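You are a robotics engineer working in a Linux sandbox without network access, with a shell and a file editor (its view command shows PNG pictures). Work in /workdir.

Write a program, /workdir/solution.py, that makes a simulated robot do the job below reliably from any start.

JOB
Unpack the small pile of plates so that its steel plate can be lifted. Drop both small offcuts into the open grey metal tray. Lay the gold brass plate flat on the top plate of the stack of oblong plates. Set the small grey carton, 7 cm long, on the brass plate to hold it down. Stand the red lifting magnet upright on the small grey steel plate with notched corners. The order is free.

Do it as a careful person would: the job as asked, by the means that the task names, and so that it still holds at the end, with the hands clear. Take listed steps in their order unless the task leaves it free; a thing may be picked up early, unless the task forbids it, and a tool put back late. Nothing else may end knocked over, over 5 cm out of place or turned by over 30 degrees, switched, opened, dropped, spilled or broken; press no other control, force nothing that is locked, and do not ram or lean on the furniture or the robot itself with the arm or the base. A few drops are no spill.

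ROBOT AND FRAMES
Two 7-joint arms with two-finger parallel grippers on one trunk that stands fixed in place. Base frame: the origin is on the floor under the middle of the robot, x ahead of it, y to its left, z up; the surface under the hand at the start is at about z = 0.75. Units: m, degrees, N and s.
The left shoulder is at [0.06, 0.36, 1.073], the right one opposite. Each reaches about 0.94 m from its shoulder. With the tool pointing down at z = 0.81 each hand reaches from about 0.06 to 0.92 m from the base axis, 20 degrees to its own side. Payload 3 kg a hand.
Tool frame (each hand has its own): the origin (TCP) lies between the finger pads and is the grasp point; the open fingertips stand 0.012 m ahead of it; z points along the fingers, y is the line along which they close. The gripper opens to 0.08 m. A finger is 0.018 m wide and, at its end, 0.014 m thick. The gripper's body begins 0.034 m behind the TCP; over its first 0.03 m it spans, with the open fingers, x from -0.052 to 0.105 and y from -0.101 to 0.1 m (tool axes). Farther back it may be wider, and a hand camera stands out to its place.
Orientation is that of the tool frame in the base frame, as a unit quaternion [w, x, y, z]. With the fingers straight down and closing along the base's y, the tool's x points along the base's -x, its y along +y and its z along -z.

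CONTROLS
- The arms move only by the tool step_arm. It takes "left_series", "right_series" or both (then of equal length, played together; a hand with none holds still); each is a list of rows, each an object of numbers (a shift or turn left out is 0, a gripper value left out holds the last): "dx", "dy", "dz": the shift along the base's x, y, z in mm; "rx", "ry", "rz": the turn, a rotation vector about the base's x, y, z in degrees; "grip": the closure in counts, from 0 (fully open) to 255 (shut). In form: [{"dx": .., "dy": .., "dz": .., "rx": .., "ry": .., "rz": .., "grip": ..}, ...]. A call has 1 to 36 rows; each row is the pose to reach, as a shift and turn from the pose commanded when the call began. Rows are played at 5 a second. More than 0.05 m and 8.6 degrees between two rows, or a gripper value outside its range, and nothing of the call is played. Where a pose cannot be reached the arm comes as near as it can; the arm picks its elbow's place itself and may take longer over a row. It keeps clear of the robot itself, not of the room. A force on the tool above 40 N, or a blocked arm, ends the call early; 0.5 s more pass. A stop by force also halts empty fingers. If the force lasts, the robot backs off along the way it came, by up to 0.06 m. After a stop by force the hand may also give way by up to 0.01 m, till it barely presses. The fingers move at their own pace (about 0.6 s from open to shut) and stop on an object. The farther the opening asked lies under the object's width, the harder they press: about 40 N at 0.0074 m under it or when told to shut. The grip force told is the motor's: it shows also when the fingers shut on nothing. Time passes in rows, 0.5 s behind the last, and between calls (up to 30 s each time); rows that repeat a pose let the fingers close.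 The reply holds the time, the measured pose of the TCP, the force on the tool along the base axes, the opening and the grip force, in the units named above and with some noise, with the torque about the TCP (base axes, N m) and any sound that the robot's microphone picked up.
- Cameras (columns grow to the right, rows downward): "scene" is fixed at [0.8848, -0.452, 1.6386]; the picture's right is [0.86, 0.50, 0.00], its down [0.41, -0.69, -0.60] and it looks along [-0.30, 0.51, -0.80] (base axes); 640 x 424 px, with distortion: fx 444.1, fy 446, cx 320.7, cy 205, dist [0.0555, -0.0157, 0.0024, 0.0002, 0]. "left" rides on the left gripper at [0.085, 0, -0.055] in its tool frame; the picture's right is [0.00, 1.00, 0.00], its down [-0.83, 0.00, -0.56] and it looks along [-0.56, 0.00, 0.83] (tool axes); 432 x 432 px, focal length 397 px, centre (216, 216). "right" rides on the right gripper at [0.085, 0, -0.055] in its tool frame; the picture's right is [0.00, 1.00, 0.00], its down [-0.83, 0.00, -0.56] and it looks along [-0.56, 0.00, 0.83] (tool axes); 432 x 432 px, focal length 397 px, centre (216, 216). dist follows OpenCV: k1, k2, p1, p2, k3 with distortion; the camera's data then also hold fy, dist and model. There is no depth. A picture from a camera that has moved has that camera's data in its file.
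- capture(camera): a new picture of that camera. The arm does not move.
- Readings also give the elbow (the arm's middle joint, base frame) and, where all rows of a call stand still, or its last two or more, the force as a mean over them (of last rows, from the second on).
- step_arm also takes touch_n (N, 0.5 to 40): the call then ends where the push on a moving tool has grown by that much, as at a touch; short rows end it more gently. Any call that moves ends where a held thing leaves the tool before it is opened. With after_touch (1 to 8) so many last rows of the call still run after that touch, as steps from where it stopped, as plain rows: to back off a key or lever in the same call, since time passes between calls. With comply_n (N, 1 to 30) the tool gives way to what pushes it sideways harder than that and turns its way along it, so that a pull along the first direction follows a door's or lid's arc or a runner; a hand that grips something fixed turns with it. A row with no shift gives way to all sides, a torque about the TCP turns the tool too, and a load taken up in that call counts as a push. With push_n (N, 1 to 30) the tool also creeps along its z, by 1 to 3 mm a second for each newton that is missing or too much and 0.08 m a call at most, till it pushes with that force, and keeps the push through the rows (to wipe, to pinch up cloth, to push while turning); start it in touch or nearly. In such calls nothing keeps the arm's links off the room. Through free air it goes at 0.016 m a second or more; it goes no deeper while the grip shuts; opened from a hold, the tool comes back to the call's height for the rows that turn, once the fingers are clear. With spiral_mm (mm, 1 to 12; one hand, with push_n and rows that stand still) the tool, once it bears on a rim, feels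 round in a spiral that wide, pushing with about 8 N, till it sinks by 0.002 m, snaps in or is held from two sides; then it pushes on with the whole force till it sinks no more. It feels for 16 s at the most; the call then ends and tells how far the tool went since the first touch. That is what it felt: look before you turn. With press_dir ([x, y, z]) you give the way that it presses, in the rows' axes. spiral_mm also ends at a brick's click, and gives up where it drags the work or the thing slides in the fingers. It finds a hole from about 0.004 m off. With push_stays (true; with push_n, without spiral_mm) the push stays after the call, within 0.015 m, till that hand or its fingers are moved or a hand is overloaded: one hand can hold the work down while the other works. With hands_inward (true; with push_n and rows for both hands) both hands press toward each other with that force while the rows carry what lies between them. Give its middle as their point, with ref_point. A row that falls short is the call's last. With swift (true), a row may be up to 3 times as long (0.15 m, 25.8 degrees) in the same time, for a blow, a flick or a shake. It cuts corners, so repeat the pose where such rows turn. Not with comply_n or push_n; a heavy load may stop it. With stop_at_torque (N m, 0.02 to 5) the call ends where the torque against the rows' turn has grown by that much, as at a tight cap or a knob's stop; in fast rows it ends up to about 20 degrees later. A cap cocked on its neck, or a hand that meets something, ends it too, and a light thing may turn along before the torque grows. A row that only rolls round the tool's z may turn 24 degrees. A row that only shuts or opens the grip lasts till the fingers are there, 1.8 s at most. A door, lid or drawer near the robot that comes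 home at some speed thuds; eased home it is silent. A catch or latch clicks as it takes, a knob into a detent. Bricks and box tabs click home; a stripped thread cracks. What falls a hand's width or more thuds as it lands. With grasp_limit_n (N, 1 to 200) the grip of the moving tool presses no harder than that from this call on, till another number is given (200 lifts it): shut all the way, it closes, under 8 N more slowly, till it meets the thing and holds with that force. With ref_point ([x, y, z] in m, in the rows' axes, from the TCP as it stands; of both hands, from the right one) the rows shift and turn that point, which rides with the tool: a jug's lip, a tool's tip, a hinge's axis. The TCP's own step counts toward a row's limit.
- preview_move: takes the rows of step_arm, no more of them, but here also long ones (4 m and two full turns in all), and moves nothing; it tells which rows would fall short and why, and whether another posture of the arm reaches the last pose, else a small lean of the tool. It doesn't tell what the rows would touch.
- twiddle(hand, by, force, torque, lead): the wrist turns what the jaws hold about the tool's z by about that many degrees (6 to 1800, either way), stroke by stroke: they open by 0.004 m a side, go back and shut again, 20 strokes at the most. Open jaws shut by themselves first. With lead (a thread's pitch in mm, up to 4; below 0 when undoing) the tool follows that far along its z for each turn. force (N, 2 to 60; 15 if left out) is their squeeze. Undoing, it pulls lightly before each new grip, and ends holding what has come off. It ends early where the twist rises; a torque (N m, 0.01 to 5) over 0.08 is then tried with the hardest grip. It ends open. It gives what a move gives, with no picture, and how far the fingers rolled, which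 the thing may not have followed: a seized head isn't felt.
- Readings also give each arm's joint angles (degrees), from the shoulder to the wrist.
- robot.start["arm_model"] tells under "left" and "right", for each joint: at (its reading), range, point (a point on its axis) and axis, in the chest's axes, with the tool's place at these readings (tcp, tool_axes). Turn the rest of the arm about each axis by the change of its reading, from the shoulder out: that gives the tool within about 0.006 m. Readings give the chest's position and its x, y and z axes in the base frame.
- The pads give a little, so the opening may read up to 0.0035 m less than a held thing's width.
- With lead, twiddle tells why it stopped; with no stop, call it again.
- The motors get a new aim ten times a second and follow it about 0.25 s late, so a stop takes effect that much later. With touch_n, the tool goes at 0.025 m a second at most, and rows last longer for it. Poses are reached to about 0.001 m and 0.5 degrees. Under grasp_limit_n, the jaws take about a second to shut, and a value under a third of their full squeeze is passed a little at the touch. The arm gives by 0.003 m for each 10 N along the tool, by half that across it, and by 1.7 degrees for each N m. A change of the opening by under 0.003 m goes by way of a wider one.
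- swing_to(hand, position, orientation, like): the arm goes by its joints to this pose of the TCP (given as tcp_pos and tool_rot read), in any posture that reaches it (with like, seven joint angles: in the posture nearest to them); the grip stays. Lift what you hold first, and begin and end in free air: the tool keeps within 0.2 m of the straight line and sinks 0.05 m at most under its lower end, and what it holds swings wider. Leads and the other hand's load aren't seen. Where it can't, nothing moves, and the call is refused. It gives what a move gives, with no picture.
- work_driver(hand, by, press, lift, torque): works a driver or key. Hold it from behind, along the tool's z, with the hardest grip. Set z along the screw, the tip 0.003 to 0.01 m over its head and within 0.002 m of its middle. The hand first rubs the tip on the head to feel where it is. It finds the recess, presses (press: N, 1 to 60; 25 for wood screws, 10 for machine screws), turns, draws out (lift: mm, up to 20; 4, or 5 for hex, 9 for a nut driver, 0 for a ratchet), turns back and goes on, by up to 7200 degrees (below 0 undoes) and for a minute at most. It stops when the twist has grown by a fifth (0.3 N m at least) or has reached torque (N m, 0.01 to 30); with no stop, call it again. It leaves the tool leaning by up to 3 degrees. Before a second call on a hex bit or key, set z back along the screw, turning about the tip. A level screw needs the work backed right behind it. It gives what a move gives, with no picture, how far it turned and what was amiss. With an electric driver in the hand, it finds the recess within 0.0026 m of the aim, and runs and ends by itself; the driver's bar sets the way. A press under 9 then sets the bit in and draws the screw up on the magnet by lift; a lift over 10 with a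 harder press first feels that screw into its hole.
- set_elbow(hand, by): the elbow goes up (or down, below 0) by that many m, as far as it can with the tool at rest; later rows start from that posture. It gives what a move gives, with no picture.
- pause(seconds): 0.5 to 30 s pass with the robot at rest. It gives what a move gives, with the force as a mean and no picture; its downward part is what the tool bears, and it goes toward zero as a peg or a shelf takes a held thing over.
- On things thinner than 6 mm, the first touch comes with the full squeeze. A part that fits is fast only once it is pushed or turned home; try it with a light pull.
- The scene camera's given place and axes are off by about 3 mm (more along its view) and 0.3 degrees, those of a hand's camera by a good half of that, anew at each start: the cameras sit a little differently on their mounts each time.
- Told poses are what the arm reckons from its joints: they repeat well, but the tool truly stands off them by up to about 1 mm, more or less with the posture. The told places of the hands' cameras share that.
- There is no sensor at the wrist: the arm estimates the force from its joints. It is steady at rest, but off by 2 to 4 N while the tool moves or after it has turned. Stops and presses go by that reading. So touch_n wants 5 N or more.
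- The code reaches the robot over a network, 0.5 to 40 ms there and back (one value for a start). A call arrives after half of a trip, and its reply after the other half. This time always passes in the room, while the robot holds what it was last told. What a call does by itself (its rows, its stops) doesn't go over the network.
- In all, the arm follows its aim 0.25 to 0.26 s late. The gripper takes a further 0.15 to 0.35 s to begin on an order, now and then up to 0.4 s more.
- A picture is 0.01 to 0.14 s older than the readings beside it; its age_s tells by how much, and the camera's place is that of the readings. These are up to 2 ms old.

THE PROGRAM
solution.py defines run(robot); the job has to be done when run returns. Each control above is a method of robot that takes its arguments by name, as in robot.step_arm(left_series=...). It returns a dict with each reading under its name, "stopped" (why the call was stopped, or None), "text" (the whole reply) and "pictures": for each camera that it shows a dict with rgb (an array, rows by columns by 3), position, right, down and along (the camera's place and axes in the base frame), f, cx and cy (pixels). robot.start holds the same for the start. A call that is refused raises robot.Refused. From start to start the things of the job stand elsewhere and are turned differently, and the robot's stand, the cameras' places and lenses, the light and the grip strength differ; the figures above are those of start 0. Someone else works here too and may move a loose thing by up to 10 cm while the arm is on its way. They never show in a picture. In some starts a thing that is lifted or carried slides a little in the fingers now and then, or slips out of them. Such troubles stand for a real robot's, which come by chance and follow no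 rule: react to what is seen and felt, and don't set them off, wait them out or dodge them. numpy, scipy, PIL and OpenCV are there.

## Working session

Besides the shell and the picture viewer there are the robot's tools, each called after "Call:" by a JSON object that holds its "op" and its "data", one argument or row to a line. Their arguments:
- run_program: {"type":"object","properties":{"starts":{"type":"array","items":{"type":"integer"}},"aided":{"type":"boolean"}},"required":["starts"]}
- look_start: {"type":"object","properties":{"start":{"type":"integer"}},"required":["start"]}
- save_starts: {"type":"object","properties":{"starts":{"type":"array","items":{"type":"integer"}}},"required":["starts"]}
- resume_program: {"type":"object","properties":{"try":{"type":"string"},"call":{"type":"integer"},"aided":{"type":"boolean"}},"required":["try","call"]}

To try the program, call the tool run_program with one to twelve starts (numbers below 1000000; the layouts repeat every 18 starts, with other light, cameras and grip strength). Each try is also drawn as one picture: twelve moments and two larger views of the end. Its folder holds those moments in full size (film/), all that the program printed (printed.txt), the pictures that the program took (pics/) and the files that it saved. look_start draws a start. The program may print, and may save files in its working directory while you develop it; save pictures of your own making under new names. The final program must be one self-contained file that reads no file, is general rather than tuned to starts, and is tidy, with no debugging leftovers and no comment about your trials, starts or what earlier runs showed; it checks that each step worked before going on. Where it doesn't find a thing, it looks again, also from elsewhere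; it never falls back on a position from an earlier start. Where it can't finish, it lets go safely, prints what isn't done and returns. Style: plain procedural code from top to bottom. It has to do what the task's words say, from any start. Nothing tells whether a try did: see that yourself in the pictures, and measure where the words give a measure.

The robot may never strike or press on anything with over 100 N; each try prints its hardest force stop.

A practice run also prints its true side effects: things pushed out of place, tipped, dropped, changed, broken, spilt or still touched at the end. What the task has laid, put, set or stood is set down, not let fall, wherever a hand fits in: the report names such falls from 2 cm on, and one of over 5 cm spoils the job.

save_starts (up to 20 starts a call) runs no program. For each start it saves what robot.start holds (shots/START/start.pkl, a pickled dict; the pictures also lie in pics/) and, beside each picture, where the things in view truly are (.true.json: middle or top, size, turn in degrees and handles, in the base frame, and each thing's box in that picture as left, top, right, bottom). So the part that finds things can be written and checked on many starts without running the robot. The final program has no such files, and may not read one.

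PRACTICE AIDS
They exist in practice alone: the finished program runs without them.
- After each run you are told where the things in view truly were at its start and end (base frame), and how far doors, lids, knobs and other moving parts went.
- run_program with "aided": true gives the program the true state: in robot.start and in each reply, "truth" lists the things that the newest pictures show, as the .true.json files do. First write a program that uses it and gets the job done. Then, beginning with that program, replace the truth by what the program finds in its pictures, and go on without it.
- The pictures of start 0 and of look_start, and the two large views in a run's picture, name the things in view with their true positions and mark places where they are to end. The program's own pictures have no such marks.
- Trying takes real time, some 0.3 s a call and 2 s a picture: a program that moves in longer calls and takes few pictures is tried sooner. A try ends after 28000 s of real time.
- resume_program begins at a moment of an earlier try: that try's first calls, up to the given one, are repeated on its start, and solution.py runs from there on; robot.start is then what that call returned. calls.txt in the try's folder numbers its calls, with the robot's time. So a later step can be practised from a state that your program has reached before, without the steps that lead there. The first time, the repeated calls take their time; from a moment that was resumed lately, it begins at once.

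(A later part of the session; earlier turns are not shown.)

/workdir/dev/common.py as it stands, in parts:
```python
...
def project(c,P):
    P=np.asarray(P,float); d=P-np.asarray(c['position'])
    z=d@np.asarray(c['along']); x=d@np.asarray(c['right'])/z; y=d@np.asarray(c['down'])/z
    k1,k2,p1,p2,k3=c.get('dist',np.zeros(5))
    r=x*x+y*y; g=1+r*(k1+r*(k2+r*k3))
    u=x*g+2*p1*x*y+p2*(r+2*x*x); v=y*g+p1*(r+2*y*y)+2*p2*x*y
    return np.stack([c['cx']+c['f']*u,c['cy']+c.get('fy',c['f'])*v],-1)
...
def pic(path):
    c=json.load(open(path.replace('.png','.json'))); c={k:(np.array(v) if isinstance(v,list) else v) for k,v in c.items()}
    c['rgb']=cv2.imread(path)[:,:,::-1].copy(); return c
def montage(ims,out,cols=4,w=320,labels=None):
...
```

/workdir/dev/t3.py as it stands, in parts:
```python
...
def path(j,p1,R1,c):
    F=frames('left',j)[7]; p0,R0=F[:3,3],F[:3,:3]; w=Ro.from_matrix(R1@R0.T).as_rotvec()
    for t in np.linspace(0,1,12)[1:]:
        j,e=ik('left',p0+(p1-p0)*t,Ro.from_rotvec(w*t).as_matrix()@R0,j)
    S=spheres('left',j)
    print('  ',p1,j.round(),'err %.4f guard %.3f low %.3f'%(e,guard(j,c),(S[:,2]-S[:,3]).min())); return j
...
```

Call:
{"op": "run_program", "data": {
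  "starts": [100,101,102,103,104,105,106,107,108,109]
}}

```text
start 100: the program ran to its end; ended at 282 s after 164 calls; force stops 0; side effects: none; picture: runs/013_start100/film.png
truly, at the start (base frame, m): aluminium offcut middle [0.718, 0.168, 0.778], turned 0.0 degrees; scrap tray middle [0.59, -0.198, 0.77], turned 92.0 degrees; aluminium offcut middle [0.842, 0.314, 0.778], turned 7.0 degrees; brass cover plate middle [0.78, -0.2, 0.932], turned 0.0 degrees; oblong aluminium plate middle [0.766, 0.327, 0.775], turned -90.0 degrees; lifting magnet middle [0.439, -0.249, 0.818], turned 5.0 degrees; steel cover plate middle [0.78, -0.2, 0.886], turned -90.0 degrees; lifting magnet switch middle [0.44, -0.262, 0.809], turned to 0.0 degrees (shut 0.0, open 90.0); square carton middle [0.78, -0.2, 0.862], turned -90.0 degrees; tall tool case middle [0.78, -0.2, 0.795], turned -90.0 degrees
truly, at the end (base frame, m): aluminium offcut middle [0.582, -0.169, 0.755], turned 14.0 degrees; scrap tray middle [0.59, -0.198, 0.77], turned 92.0 degrees; aluminium offcut middle [0.589, -0.223, 0.755], turned 12.0 degrees; brass cover plate middle [0.764, 0.324, 0.777], turned 0.0 degrees; oblong aluminium plate middle [0.766, 0.327, 0.775], turned -90.0 degrees; small carton middle [0.763, 0.325, 0.8], turned -90.0 degrees; lifting magnet middle [0.781, -0.192, 0.954], turned 1.0 degrees; steel cover plate middle [0.78, -0.2, 0.886], turned -90.0 degrees; oblong aluminium plate middle [0.766, 0.327, 0.772], turned -90.0 degrees; oblong aluminium plate middle [0.766, 0.326, 0.769], turned -90.0 degrees; oblong aluminium plate middle [0.766, 0.327, 0.766], turned -90.0 degrees
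truly, parts that move: lifting magnet switch turns from 0 (shut) to 90 (open) degrees: 0 at the start, 0 to 0 on the way, 0 at the end; suction lifter lever turns from 0 (shut) to 55 (open) degrees: -0 at the start, -0 to -0 on the way, -0 at the end
Done: offcuts into the tray
Done: brass plate onto the stack
Done: carton onto the brass plate
Done: magnet onto the steel plate
Done: hands clear

start 101: the program ran to its end; ended at 300 s after 191 calls; force stops 0; side effects: none; picture: runs/013_start101/film.png
truly, at the start (base frame, m): aluminium offcut middle [0.675, 0.214, 0.778], turned 75.0 degrees; scrap tray middle [0.42, 0.014, 0.77], turned 58.0 degrees; aluminium offcut middle [0.618, 0.264, 0.778], turned 123.0 degrees; brass cover plate middle [0.73, -0.1, 0.932], turned 0.0 degrees; oblong aluminium plate middle [0.716, 0.427, 0.775], turned -90.0 degrees; lifting magnet middle [0.346, -0.161, 0.818], turned -14.0 degrees; steel cover plate middle [0.73, -0.1, 0.886], turned -90.0 degrees; square carton middle [0.73, -0.1, 0.862], turned -90.0 degrees; lifting magnet switch middle [0.343, -0.174, 0.809], turned to 0.0 degrees (shut 0.0, open 90.0)
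truly, at the end (base frame, m): aluminium offcut middle [0.407, -0.007, 0.755], turned 14.0 degrees; scrap tray middle [0.42, 0.014, 0.77], turned 58.0 degrees; aluminium offcut middle [0.436, 0.038, 0.755], turned 50.0 degrees; brass cover plate middle [0.716, 0.426, 0.777], turned 0.0 degrees; oblong aluminium plate middle [0.716, 0.427, 0.775], turned -90.0 degrees; small carton middle [0.719, 0.431, 0.8], turned -91.0 degrees; lifting magnet middle [0.729, -0.092, 0.954], turned 0.0 degrees; steel cover plate middle [0.73, -0.1, 0.886], turned -90.0 degrees; oblong aluminium plate middle [0.716, 0.427, 0.772], turned -90.0 degrees; oblong aluminium plate middle [0.716, 0.426, 0.769], turned -90.0 degrees; oblong aluminium plate middle [0.716, 0.427, 0.766], turned -90.0 degrees; oblong aluminium plate middle [0.716, 0.426, 0.763], turned -90.0 degrees; oblong aluminium plate middle [0.716, 0.427, 0.76], turned -90.0 degrees; oblong aluminium plate middle [0.717, 0.427, 0.757], turned -90.0 degrees; oblong aluminium plate middle [0.716, 0.427, 0.754], turned -90.0 degrees; oblong aluminium plate middle [0.716, 0.426, 0.751], turned -90.0 degrees
truly, parts that move: lifting magnet switch turns from 0 (shut) to 90 (open) degrees: 0 at the start, 0 to 0 on the way, 0 at the end; suction lifter lever turns from 0 (shut) to 55 (open) degrees: -0 at the start, -0 to -0 on the way, -0 at the end
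Trying again: the load slipped out of the fingers
Trying again: the load slipped out of the fingers
Done: offcuts into the tray
Done: brass plate onto the stack
Done: carton onto the brass plate
Done: magnet onto the steel plate
Done: hands clear

start 102: the program ran to its end; ended at 382 s after 244 calls; force stops 0; side effects: none; picture: runs/013_start102/film.png
truly, at the start (base frame, m): aluminium offcut middle [0.674, 0.181, 0.778], turned -13.0 degrees; scrap tray middle [0.384, -0.061, 0.77], turned 158.0 degrees; aluminium offcut middle [0.744, 0.449, 0.778], turned -179.0 degrees; brass cover plate middle [0.73, -0.15, 0.932], turned 0.0 degrees; oblong aluminium plate middle [0.716, 0.377, 0.775], turned -90.0 degrees; small carton middle [0.73, -0.15, 0.909], turned -90.0 degrees; lifting magnet middle [0.381, -0.403, 0.818], turned 28.0 degrees; steel cover plate middle [0.73, -0.15, 0.886], turned -90.0 degrees; square carton middle [0.73, -0.15, 0.862], turned -90.0 degrees; oblong aluminium plate middle [0.716, 0.377, 0.772], turned -90.0 degrees; oblong aluminium plate middle [0.716, 0.376, 0.769], turned -90.0 degrees; oblong aluminium plate middle [0.716, 0.377, 0.766], turned -90.0 degrees; oblong aluminium plate middle [0.716, 0.376, 0.763], turned -90.0 degrees; tall tool case middle [0.73, -0.15, 0.795], turned -90.0 degrees; oblong aluminium plate middle [0.716, 0.377, 0.76], turned -90.0 degrees; lifting magnet switch middle [0.387, -0.414, 0.809], turned to 0.0 degrees (shut 0.0, open 90.0)
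truly, at the end (base frame, m): aluminium offcut middle [0.407, -0.071, 0.755], turned 39.0 degrees; scrap tray middle [0.384, -0.061, 0.77], turned 158.0 degrees; aluminium offcut middle [0.357, -0.05, 0.755], turned -144.0 degrees; brass cover plate middle [0.714, 0.375, 0.777], turned 0.0 degrees; oblong aluminium plate middle [0.716, 0.377, 0.775], turned -90.0 degrees; small carton middle [0.713, 0.376, 0.8], turned -86.0 degrees; lifting magnet middle [0.731, -0.144, 0.954], turned 0.0 degrees; steel cover plate middle [0.73, -0.15, 0.886], turned -90.0 degrees; oblong aluminium plate middle [0.716, 0.377, 0.772], turned -90.0 degrees; oblong aluminium plate middle [0.716, 0.376, 0.769], turned -90.0 degrees; oblong aluminium plate middle [0.716, 0.377, 0.766], turned -90.0 degrees; oblong aluminium plate middle [0.716, 0.376, 0.763], turned -90.0 degrees; oblong aluminium plate middle [0.716, 0.377, 0.76], turned -90.0 degrees; oblong aluminium plate middle [0.717, 0.377, 0.757], turned -90.0 degrees; oblong aluminium plate middle [0.716, 0.377, 0.754], turned -90.0 degrees; oblong aluminium plate middle [0.716, 0.376, 0.751], turned -90.0 degrees
truly, parts that move: lifting magnet switch turns from 0 (shut) to 90 (open) degrees: 0 at the start, 0 to 0 on the way, 0 at the end; suction lifter lever turns from 0 (shut) to 55 (open) degrees: -0 at the start, -0 to -0 on the way, -0 at the end
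Trying again: the load slipped out of the fingers
Trying again: the load slipped out of the fingers
Trying again: the load slipped out of the fingers
Trying again: the load slipped out of the fingers
Done: offcuts into the tray
Done: brass plate onto the stack
Done: carton onto the brass plate
Done: magnet onto the steel plate
Done: hands clear

start 103: the program ran to its end; ended at 304 s after 195 calls; force stops 0; side effects: none; picture: runs/013_start103/film.png
truly, at the start (base frame, m): aluminium offcut middle [0.683, 0.323, 0.778], turned 122.0 degrees; scrap tray middle [0.418, 0.014, 0.77], turned -14.0 degrees; aluminium offcut middle [0.767, 0.422, 0.778], turned -120.0 degrees; brass cover plate middle [0.78, -0.15, 0.932], turned 0.0 degrees; oblong aluminium plate middle [0.766, 0.377, 0.775], turned -90.0 degrees; lifting magnet middle [0.427, -0.404, 0.818], turned -165.0 degrees; steel cover plate middle [0.78, -0.15, 0.886], turned -90.0 degrees; square carton middle [0.78, -0.15, 0.862], turned -90.0 degrees; tall tool case middle [0.78, -0.15, 0.795], turned -90.0 degrees; lifting magnet switch middle [0.424, -0.391, 0.809], turned to 0.0 degrees (shut 0.0, open 90.0)
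truly, at the end (base frame, m): aluminium offcut middle [0.393, 0.018, 0.755], turned -46.0 degrees; scrap tray middle [0.418, 0.014, 0.77], turned -14.0 degrees; aluminium offcut middle [0.446, 0.008, 0.755], turned -132.0 degrees; brass cover plate middle [0.766, 0.375, 0.777], turned 0.0 degrees; oblong aluminium plate middle [0.766, 0.377, 0.775], turned -90.0 degrees; small carton middle [0.768, 0.38, 0.8], turned -90.0 degrees; lifting magnet middle [0.778, -0.155, 0.954], turned 180.0 degrees; steel cover plate middle [0.78, -0.15, 0.886], turned -90.0 degrees; oblong aluminium plate middle [0.766, 0.377, 0.772], turned -90.0 degrees; oblong aluminium plate middle [0.766, 0.376, 0.769], turned -90.0 degrees; oblong aluminium plate middle [0.766, 0.377, 0.766], turned -90.0 degrees; oblong aluminium plate middle [0.766, 0.376, 0.763], turned -90.0 degrees; oblong aluminium plate middle [0.766, 0.377, 0.76], turned -90.0 degrees; oblong aluminium plate middle [0.767, 0.377, 0.757], turned -90.0 degrees; oblong aluminium plate middle [0.766, 0.377, 0.754], turned -90.0 degrees; oblong aluminium plate middle [0.766, 0.376, 0.751], turned -90.0 degrees
truly, parts that move: lifting magnet switch turns from 0 (shut) to 90 (open) degrees: 0 at the start, 0 to 0 on the way, 0 at the end; suction lifter lever turns from 0 (shut) to 55 (open) degrees: -0 at the start, -0 to -0 on the way, -0 at the end
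Trying again: the offcut is no longer as it was seen
Trying again: the load slipped out of the fingers
Done: offcuts into the tray
Done: brass plate onto the stack
Done: carton onto the brass plate
Done: magnet onto the steel plate
Done: hands clear

start 104: the program ran to its end; ended at 279 s after 166 calls; force stops 0; side effects: none; picture: runs/013_start104/film.png
truly, at the start (base frame, m): aluminium offcut middle [0.8, 0.297, 0.778], turned 152.0 degrees; scrap tray middle [0.422, -0.081, 0.77], turned 57.0 degrees; aluminium offcut middle [0.578, 0.262, 0.778], turned 23.0 degrees; brass cover plate middle [0.73, -0.15, 0.932], turned 0.0 degrees; oblong aluminium plate middle [0.716, 0.377, 0.775], turned -90.0 degrees; small carton middle [0.73, -0.15, 0.909], turned -90.0 degrees; lifting magnet middle [0.361, -0.231, 0.818], turned 180.0 degrees; steel cover plate middle [0.73, -0.15, 0.886], turned -90.0 degrees; square carton middle [0.73, -0.15, 0.862], turned -90.0 degrees; lifting magnet switch middle [0.361, -0.218, 0.809], turned to 0.0 degrees (shut 0.0, open 90.0); oblong aluminium plate middle [0.716, 0.377, 0.772], turned -90.0 degrees; oblong aluminium plate middle [0.716, 0.376, 0.769], turned -90.0 degrees; oblong aluminium plate middle [0.716, 0.377, 0.766], turned -90.0 degrees; oblong aluminium plate middle [0.716, 0.376, 0.763], turned -90.0 degrees; oblong aluminium plate middle [0.716, 0.377, 0.76], turned -90.0 degrees; oblong aluminium plate middle [0.717, 0.378, 0.757], turned -90.0 degrees
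truly, at the end (base frame, m): scrap tray middle [0.422, -0.081, 0.77], turned 57.0 degrees; brass cover plate middle [0.714, 0.375, 0.777], turned 0.0 degrees; oblong aluminium plate middle [0.716, 0.377, 0.775], turned -90.0 degrees; small carton middle [0.715, 0.376, 0.8], turned -90.0 degrees; lifting magnet middle [0.73, -0.156, 0.954], turned -180.0 degrees; steel cover plate middle [0.73, -0.15, 0.886], turned -90.0 degrees; oblong aluminium plate middle [0.716, 0.377, 0.772], turned -90.0 degrees; oblong aluminium plate middle [0.717, 0.376, 0.769], turned -90.0 degrees; oblong aluminium plate middle [0.716, 0.377, 0.766], turned -90.0 degrees; oblong aluminium plate middle [0.716, 0.377, 0.76], turned -90.0 degrees; oblong aluminium plate middle [0.717, 0.377, 0.757], turned -90.0 degrees; oblong aluminium plate middle [0.716, 0.377, 0.754], turned -90.0 degrees; oblong aluminium plate middle [0.716, 0.376, 0.751], turned -90.0 degrees
truly, parts that move: lifting magnet switch turns from 0 (shut) to 90 (open) degrees: 0 at the start, 0 to 0 on the way, 0 at the end; suction lifter lever turns from 0 (shut) to 55 (open) degrees: -0 at the start, -0 to -0 on the way, -0 at the end
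Trying again: the carton is no longer as it was seen
Done: offcuts into the tray
Done: brass plate onto the stack
Done: carton onto the brass plate
Done: magnet onto the steel plate
Done: hands clear

start 105: the program ran to its end; ended at 264 s after 161 calls; force stops 0; side effects: none; picture: runs/013_start105/film.png
truly, at the start (base frame, m): aluminium offcut middle [0.728, 0.219, 0.778], turned -97.0 degrees; scrap tray middle [0.387, -0.175, 0.77], turned 69.0 degrees; aluminium offcut middle [0.601, 0.286, 0.778], turned -69.0 degrees; brass cover plate middle [0.73, -0.2, 0.932], turned 0.0 degrees; oblong aluminium plate middle [0.716, 0.327, 0.775], turned -90.0 degrees; small carton middle [0.73, -0.2, 0.909], turned -90.0 degrees; lifting magnet middle [0.552, -0.263, 0.818], turned 134.0 degrees; steel cover plate middle [0.73, -0.2, 0.886], turned -90.0 degrees; square carton middle [0.73, -0.2, 0.862], turned -90.0 degrees; lifting magnet switch middle [0.562, -0.254, 0.809], turned to 0.0 degrees (shut 0.0, open 90.0)
truly, at the end (base frame, m): scrap tray middle [0.387, -0.175, 0.77], turned 69.0 degrees; brass cover plate middle [0.709, 0.32, 0.777], turned -1.0 degrees; oblong aluminium plate middle [0.716, 0.327, 0.775], turned -90.0 degrees; small carton middle [0.708, 0.316, 0.8], turned -90.0 degrees; lifting magnet middle [0.73, -0.209, 0.954], turned 180.0 degrees; steel cover plate middle [0.73, -0.2, 0.886], turned -90.0 degrees; oblong aluminium plate middle [0.716, 0.327, 0.772], turned -90.0 degrees; oblong aluminium plate middle [0.716, 0.326, 0.769], turned -90.0 degrees; oblong aluminium plate middle [0.716, 0.327, 0.766], turned -90.0 degrees; oblong aluminium plate middle [0.716, 0.327, 0.76], turned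 -90.0 degrees; oblong aluminium plate middle [0.717, 0.327, 0.757], turned -90.0 degrees; oblong aluminium plate middle [0.716, 0.327, 0.754], turned -90.0 degrees; oblong aluminium plate middle [0.716, 0.326, 0.751], turned -90.0 degrees
truly, parts that move: lifting magnet switch turns from 0 (shut) to 90 (open) degrees: 0 at the start, 0 to 0 on the way, 0 at the end; suction lifter lever turns from 0 (shut) to 55 (open) degrees: -0 at the start, -0 to -0 on the way, -0 at the end
Done: offcuts into the tray
Done: brass plate onto the stack
Done: carton onto the brass plate
Done: magnet onto the steel plate
Done: hands clear

start 106: the program ran to its end; ended at 292 s after 188 calls; force stops 0; side effects: none; picture: runs/013_start106/film.png
truly, at the start (base frame, m): aluminium offcut middle [0.646, 0.291, 0.778], turned -79.0 degrees; scrap tray middle [0.394, 0.077, 0.77], turned 175.0 degrees; aluminium offcut middle [0.678, 0.188, 0.778], turned 111.0 degrees; brass cover plate middle [0.73, -0.15, 0.932], turned 0.0 degrees; oblong aluminium plate middle [0.716, 0.377, 0.775], turned -90.0 degrees; lifting magnet middle [0.357, -0.192, 0.818], turned 59.0 degrees; steel cover plate middle [0.73, -0.15, 0.886], turned -90.0 degrees; square carton middle [0.73, -0.15, 0.862], turned -90.0 degrees; lifting magnet switch middle [0.368, -0.199, 0.809], turned to 0.0 degrees (shut 0.0, open 90.0); tall tool case middle [0.73, -0.15, 0.795], turned -90.0 degrees
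truly, at the end (base frame, m): aluminium offcut middle [0.442, 0.07, 0.758], turned -17.0 degrees; scrap tray middle [0.394, 0.077, 0.77], turned 175.0 degrees; aluminium offcut middle [0.419, 0.075, 0.755], turned 51.0 degrees; brass cover plate middle [0.716, 0.374, 0.777], turned 0.0 degrees; oblong aluminium plate middle [0.716, 0.377, 0.775], turned -90.0 degrees; small carton middle [0.718, 0.377, 0.8], turned -90.0 degrees; lifting magnet middle [0.732, -0.143, 0.954], turned 0.0 degrees; steel cover plate middle [0.73, -0.15, 0.886], turned -90.0 degrees; oblong aluminium plate middle [0.716, 0.377, 0.772], turned -90.0 degrees; oblong aluminium plate middle [0.716, 0.376, 0.769], turned -90.0 degrees; oblong aluminium plate middle [0.716, 0.377, 0.766], turned -90.0 degrees; oblong aluminium plate middle [0.716, 0.376, 0.763], turned -90.0 degrees; oblong aluminium plate middle [0.716, 0.377, 0.76], turned -90.0 degrees; oblong aluminium plate middle [0.717, 0.377, 0.757], turned -90.0 degrees; oblong aluminium plate middle [0.716, 0.377, 0.754], turned -90.0 degrees; oblong aluminium plate middle [0.716, 0.376, 0.751], turned -90.0 degrees
truly, parts that move: lifting magnet switch turns from 0 (shut) to 90 (open) degrees: 0 at the start, 0 to 0 on the way, 0 at the end; suction lifter lever turns from 0 (shut) to 55 (open) degrees: -0 at the start, -0 to -0 on the way, -0 at the end
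Trying again: the load slipped out of the fingers
Trying again: the load slipped out of the fingers
Trying again: the load slipped out of the fingers
Done: offcuts into the tray
Done: brass plate onto the stack
Done: carton onto the brass plate
Done: magnet onto the steel plate
Done: hands clear

start 107: the program ran to its end; ended at 252 s after 160 calls; force stops 0; side effects: none; picture: runs/013_start107/film.png
truly, at the start (base frame, m): aluminium offcut middle [0.854, 0.246, 0.778], turned 33.0 degrees; scrap tray middle [0.468, 0.149, 0.77], turned 94.0 degrees; aluminium offcut middle [0.779, 0.379, 0.778], turned 162.0 degrees; brass cover plate middle [0.78, -0.2, 0.932], turned 0.0 degrees; oblong aluminium plate middle [0.766, 0.327, 0.775], turned -90.0 degrees; lifting magnet middle [0.499, -0.373, 0.818], turned -53.0 degrees; steel cover plate middle [0.78, -0.2, 0.886], turned -90.0 degrees; square carton middle [0.78, -0.2, 0.862], turned -90.0 degrees; lifting magnet switch middle [0.488, -0.381, 0.809], turned to 0.0 degrees (shut 0.0, open 90.0); oblong aluminium plate middle [0.766, 0.327, 0.772], turned -90.0 degrees; oblong aluminium plate middle [0.766, 0.326, 0.769], turned -90.0 degrees; oblong aluminium plate middle [0.766, 0.327, 0.766], turned -90.0 degrees; oblong aluminium plate middle [0.766, 0.326, 0.763], turned -90.0 degrees; oblong aluminium plate middle [0.766, 0.327, 0.76], turned -90.0 degrees; tall tool case middle [0.78, -0.2, 0.795], turned -90.0 degrees
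truly, at the end (base frame, m): aluminium offcut middle [0.466, 0.178, 0.755], turned -24.0 degrees; scrap tray middle [0.468, 0.149, 0.77], turned 94.0 degrees; aluminium offcut middle [0.471, 0.121, 0.755], turned 150.0 degrees; brass cover plate middle [0.762, 0.322, 0.777], turned 0.0 degrees; oblong aluminium plate middle [0.766, 0.327, 0.775], turned -90.0 degrees; small carton middle [0.762, 0.324, 0.8], turned -90.0 degrees; lifting magnet middle [0.783, -0.195, 0.954], turned -1.0 degrees; steel cover plate middle [0.78, -0.2, 0.886], turned -90.0 degrees; oblong aluminium plate middle [0.766, 0.327, 0.772], turned -90.0 degrees; oblong aluminium plate middle [0.766, 0.326, 0.769], turned -90.0 degrees; oblong aluminium plate middle [0.766, 0.327, 0.766], turned -90.0 degrees
truly, parts that move: lifting magnet switch turns from 0 (shut) to 90 (open) degrees: 0 at the start, 0 to 0 on the way, 0 at the end; suction lifter lever turns from 0 (shut) to 55 (open) degrees: -0 at the start, -0 to -0 on the way, -0 at the end
Done: offcuts into the tray
Done: brass plate onto the stack
Done: carton onto the brass plate
Done: magnet onto the steel plate
Done: hands clear

start 108: the program ran to its end; ended at 274 s after 179 calls; force stops 0; side effects: none; picture: runs/013_start108/film.png
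truly, at the start (base frame, m): aluminium offcut middle [0.576, 0.327, 0.778], turned -98.0 degrees; scrap tray middle [0.412, 0.018, 0.77], turned 105.0 degrees; aluminium offcut middle [0.711, 0.221, 0.778], turned 150.0 degrees; brass cover plate middle [0.73, -0.15, 0.932], turned 0.0 degrees; oblong aluminium plate middle [0.716, 0.377, 0.775], turned -90.0 degrees; lifting magnet middle [0.559, -0.157, 0.818], turned 9.0 degrees; steel cover plate middle [0.73, -0.15, 0.886], turned -90.0 degrees; lifting magnet switch middle [0.561, -0.17, 0.809], turned to 0.0 degrees (shut 0.0, open 90.0); square carton middle [0.73, -0.15, 0.862], turned -90.0 degrees
truly, at the end (base frame, m): brass cover plate middle [0.714, 0.37, 0.777], turned 0.0 degrees; oblong aluminium plate middle [0.716, 0.377, 0.775], turned -90.0 degrees; small carton middle [0.716, 0.372, 0.8], turned -90.0 degrees; lifting magnet middle [0.728, -0.141, 0.954], turned 0.0 degrees; steel cover plate middle [0.73, -0.15, 0.886], turned -90.0 degrees
truly, parts that move: lifting magnet switch turns from 0 (shut) to 90 (open) degrees: 0 at the start, 0 to 0 on the way, 0 at the end; suction lifter lever turns from 0 (shut) to 55 (open) degrees: -0 at the start, -0 to -0 on the way, -0 at the end
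Trying again: the fingers did not get the offcut
Done: offcuts into the tray
Done: brass plate onto the stack
Done: carton onto the brass plate
Done: magnet onto the steel plate
Done: hands clear

start 109: the program ran to its end; ended at 279 s after 183 calls; force stops 0; side effects: none; picture: runs/013_start109/film.png
truly, at the start (base frame, m): aluminium offcut middle [0.576, 0.196, 0.778], turned -127.0 degrees; scrap tray middle [0.37, 0.164, 0.77], turned 171.0 degrees; aluminium offcut middle [0.781, 0.418, 0.778], turned 74.0 degrees; brass cover plate middle [0.73, -0.1, 0.932], turned 0.0 degrees; oblong aluminium plate middle [0.716, 0.427, 0.775], turned -90.0 degrees; small carton middle [0.73, -0.1, 0.909], turned -90.0 degrees; lifting magnet middle [0.555, -0.323, 0.818], turned 119.0 degrees; steel cover plate middle [0.73, -0.1, 0.886], turned -90.0 degrees; square carton middle [0.73, -0.1, 0.862], turned -90.0 degrees; lifting magnet switch middle [0.566, -0.317, 0.809], turned to 0.0 degrees (shut 0.0, open 90.0); tall tool case middle [0.73, -0.1, 0.795], turned -90.0 degrees
truly, at the end (base frame, m): aluminium offcut middle [0.342, 0.168, 0.755], turned -124.0 degrees; scrap tray middle [0.37, 0.164, 0.77], turned 171.0 degrees; aluminium offcut middle [0.398, 0.16, 0.755], turned 59.0 degrees; brass cover plate middle [0.713, 0.426, 0.777], turned 0.0 degrees; oblong aluminium plate middle [0.716, 0.427, 0.775], turned -90.0 degrees; small carton middle [0.712, 0.425, 0.8], turned -89.0 degrees; lifting magnet middle [0.729, -0.106, 0.954], turned -180.0 degrees; steel cover plate middle [0.73, -0.1, 0.886], turned -90.0 degrees; oblong aluminium plate middle [0.716, 0.427, 0.772], turned -90.0 degrees; oblong aluminium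 plate middle [0.716, 0.426, 0.769], turned -90.0 degrees; oblong aluminium plate middle [0.716, 0.427, 0.766], turned -90.0 degrees; oblong aluminium plate middle [0.716, 0.426, 0.763], turned -90.0 degrees; oblong aluminium plate middle [0.716, 0.427, 0.76], turned -90.0 degrees; oblong aluminium plate middle [0.717, 0.427, 0.757], turned -90.0 degrees; oblong aluminium plate middle [0.716, 0.426, 0.751], turned -90.0 degrees
truly, parts that move: lifting magnet switch turns from 0 (shut) to 90 (open) degrees: 0 at the start, 0 to 0 on the way, 0 at the end; suction lifter lever turns from 0 (shut) to 55 (open) degrees: -0 at the start, -0 to -0 on the way, -0 at the end
Trying again: the fingers did not get the offcut
Done: offcuts into the tray
Done: brass plate onto the stack
Done: carton onto the brass plate
Done: magnet onto the steel plate
Done: hands clear
```

```bash
cd /workdir/dev; ls ../runs/013_start104 ../runs/013_start104/film; head -c 1500 ../runs/013_start108/calls.txt; python3 - <<'E'
from common import *
trays={104:(.422,-.081),105:(.387,-.175),108:(.412,.018),106:(.394,.077)}
ims=[];lab=[]
for s,t in trays.items():
    fs=sorted(glob.glob(f'/workdir/runs/013_start{s}/pics/*.png'),key=lambda f:int(os.path.basename(f).split('_')[0]))
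    best=None
    for f in fs:
        c=pic(f)
        if 'scene' in f: continue
        uv=project(c,[*t,.76])
        if np.abs(uv-216).max()<25: best=(f,c)
    ims.append(best[1]['rgb'][66:366,66:366]); lab.append(f'{s} {os.path.basename(best[0])} of {os.path.basename(fs[-1])}')
montage(ims,'/tmp/a.png',cols=4,w=300,labels=lab)
E
```

```text
../runs/013_start104:
calls.txt
film
film.png
pics
printed.txt
solution.py

../runs/013_start104/film:
00_0s.png
01_25s.png
02_42s.png
03_64s.png
04_82s.png
05_103s.png
06_117s.png
07_140s.png
08_168s.png
09_200s.png
10_242s.png
11_279s.png
1 2.1 s step_arm
2 4.8 s step_arm
3 4.8 s capture
4 9.5 s step_arm
5 9.5 s capture
6 14.2 s step_arm
7 14.2 s capture
8 19.9 s step_arm
9 22.7 s step_arm
10 22.7 s capture
11 27.1 s step_arm
12 27.1 s capture
13 30.1 s step_arm
14 30.1 s capture
15 33.6 s step_arm
16 34.6 s swing_to
17 38.3 s step_arm
18 38.3 s capture
19 41.1 s step_arm
20 41.1 s capture
21 43.8 s step_arm
22 45.3 s step_arm
23 46.2 s step_arm
24 46.2 s capture
25 47.1 s step_arm
26 49.2 s step_arm
27 51.4 s step_arm
28 52.9 s step_arm
29 54.2 s step_arm
30 55.3 s step_arm
31 57.6 s step_arm
32 58.7 s step_arm
33 58.7 s capture
34 61.5 s step_arm
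35 61.5 s capture
36 63.4 s step_arm
37 65.1 s step_arm
38 66.0 s step_arm
39 66.0 s capture
40 66.9 s step_arm
41 69.2 s step_arm
42 71.5 s step_arm
43 72.8 s step_arm
44 74.0 s step_arm
45 76.1 s step_arm
46 76.1 s capture
47 77.7 s step_arm
48 78.8 s step_arm
49 80.6 s step_arm
50 81.5 s step_arm
51 82.6 s step_arm
52 83.7 s step_arm
53 84.8 s step_arm
54 84.8 s capture
55 87.3 s step_arm
56 87.3 s capture
57 88.8 s step_arm
58 88.8 s capture
59 90.6 s step_arm
60 90.6 s capture
61 93.0 s step_arm
62 93.0 s capture
63 95.3 s step_arm
64 95.3 s capture
65 97.2 s step_arm
66 99.1 s step_arm
67 100.1 s step_arm
68 100.1 s capture
69 101.0 s step_arm
70 103.3 s step_arm
71 105.4 s step_arm
72 107.0 s step_arm
73 108.1 s step_arm
74 111.2 s step_arm
75 111.2 s capture
76 113.0 s step_arm
77 114.2 s step_arm
78 116.7 s step_arm
79 118.1 s step_arm
80 119.2 s step_arm
8
```

View /tmp/a.png

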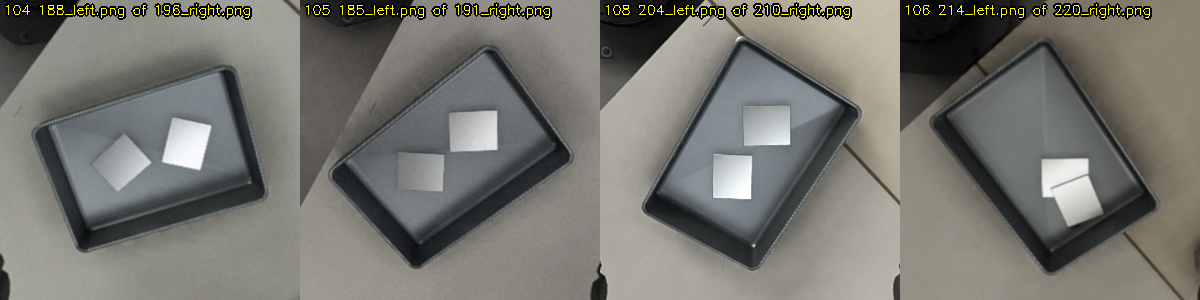

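```bash
cd /workdir/dev; cat > allpics.py <<'E'
from common import *
import sys
s=sys.argv[1]; a,b=int(sys.argv[2]),int(sys.argv[3])
fs=sorted((f for f in glob.glob(f'/workdir/runs/{s}/pics/*.png') if '000_' not in f),key=lambda f:int(os.path.basename(f).split('_')[0]))[a:b]
montage([pic(f)['rgb'] for f in fs],sys.argv[4],cols=8,w=190,labels=[os.path.basename(f)[:-4] for f in fs])
E
python3 allpics.py 013_start108 4 20 /tmp/a.png; python3 allpics.py 013_start109 4 20 /tmp/b.png; python3 allpics.py 013_start102 5 61 /tmp/c.png
```

```text
(no output)
```

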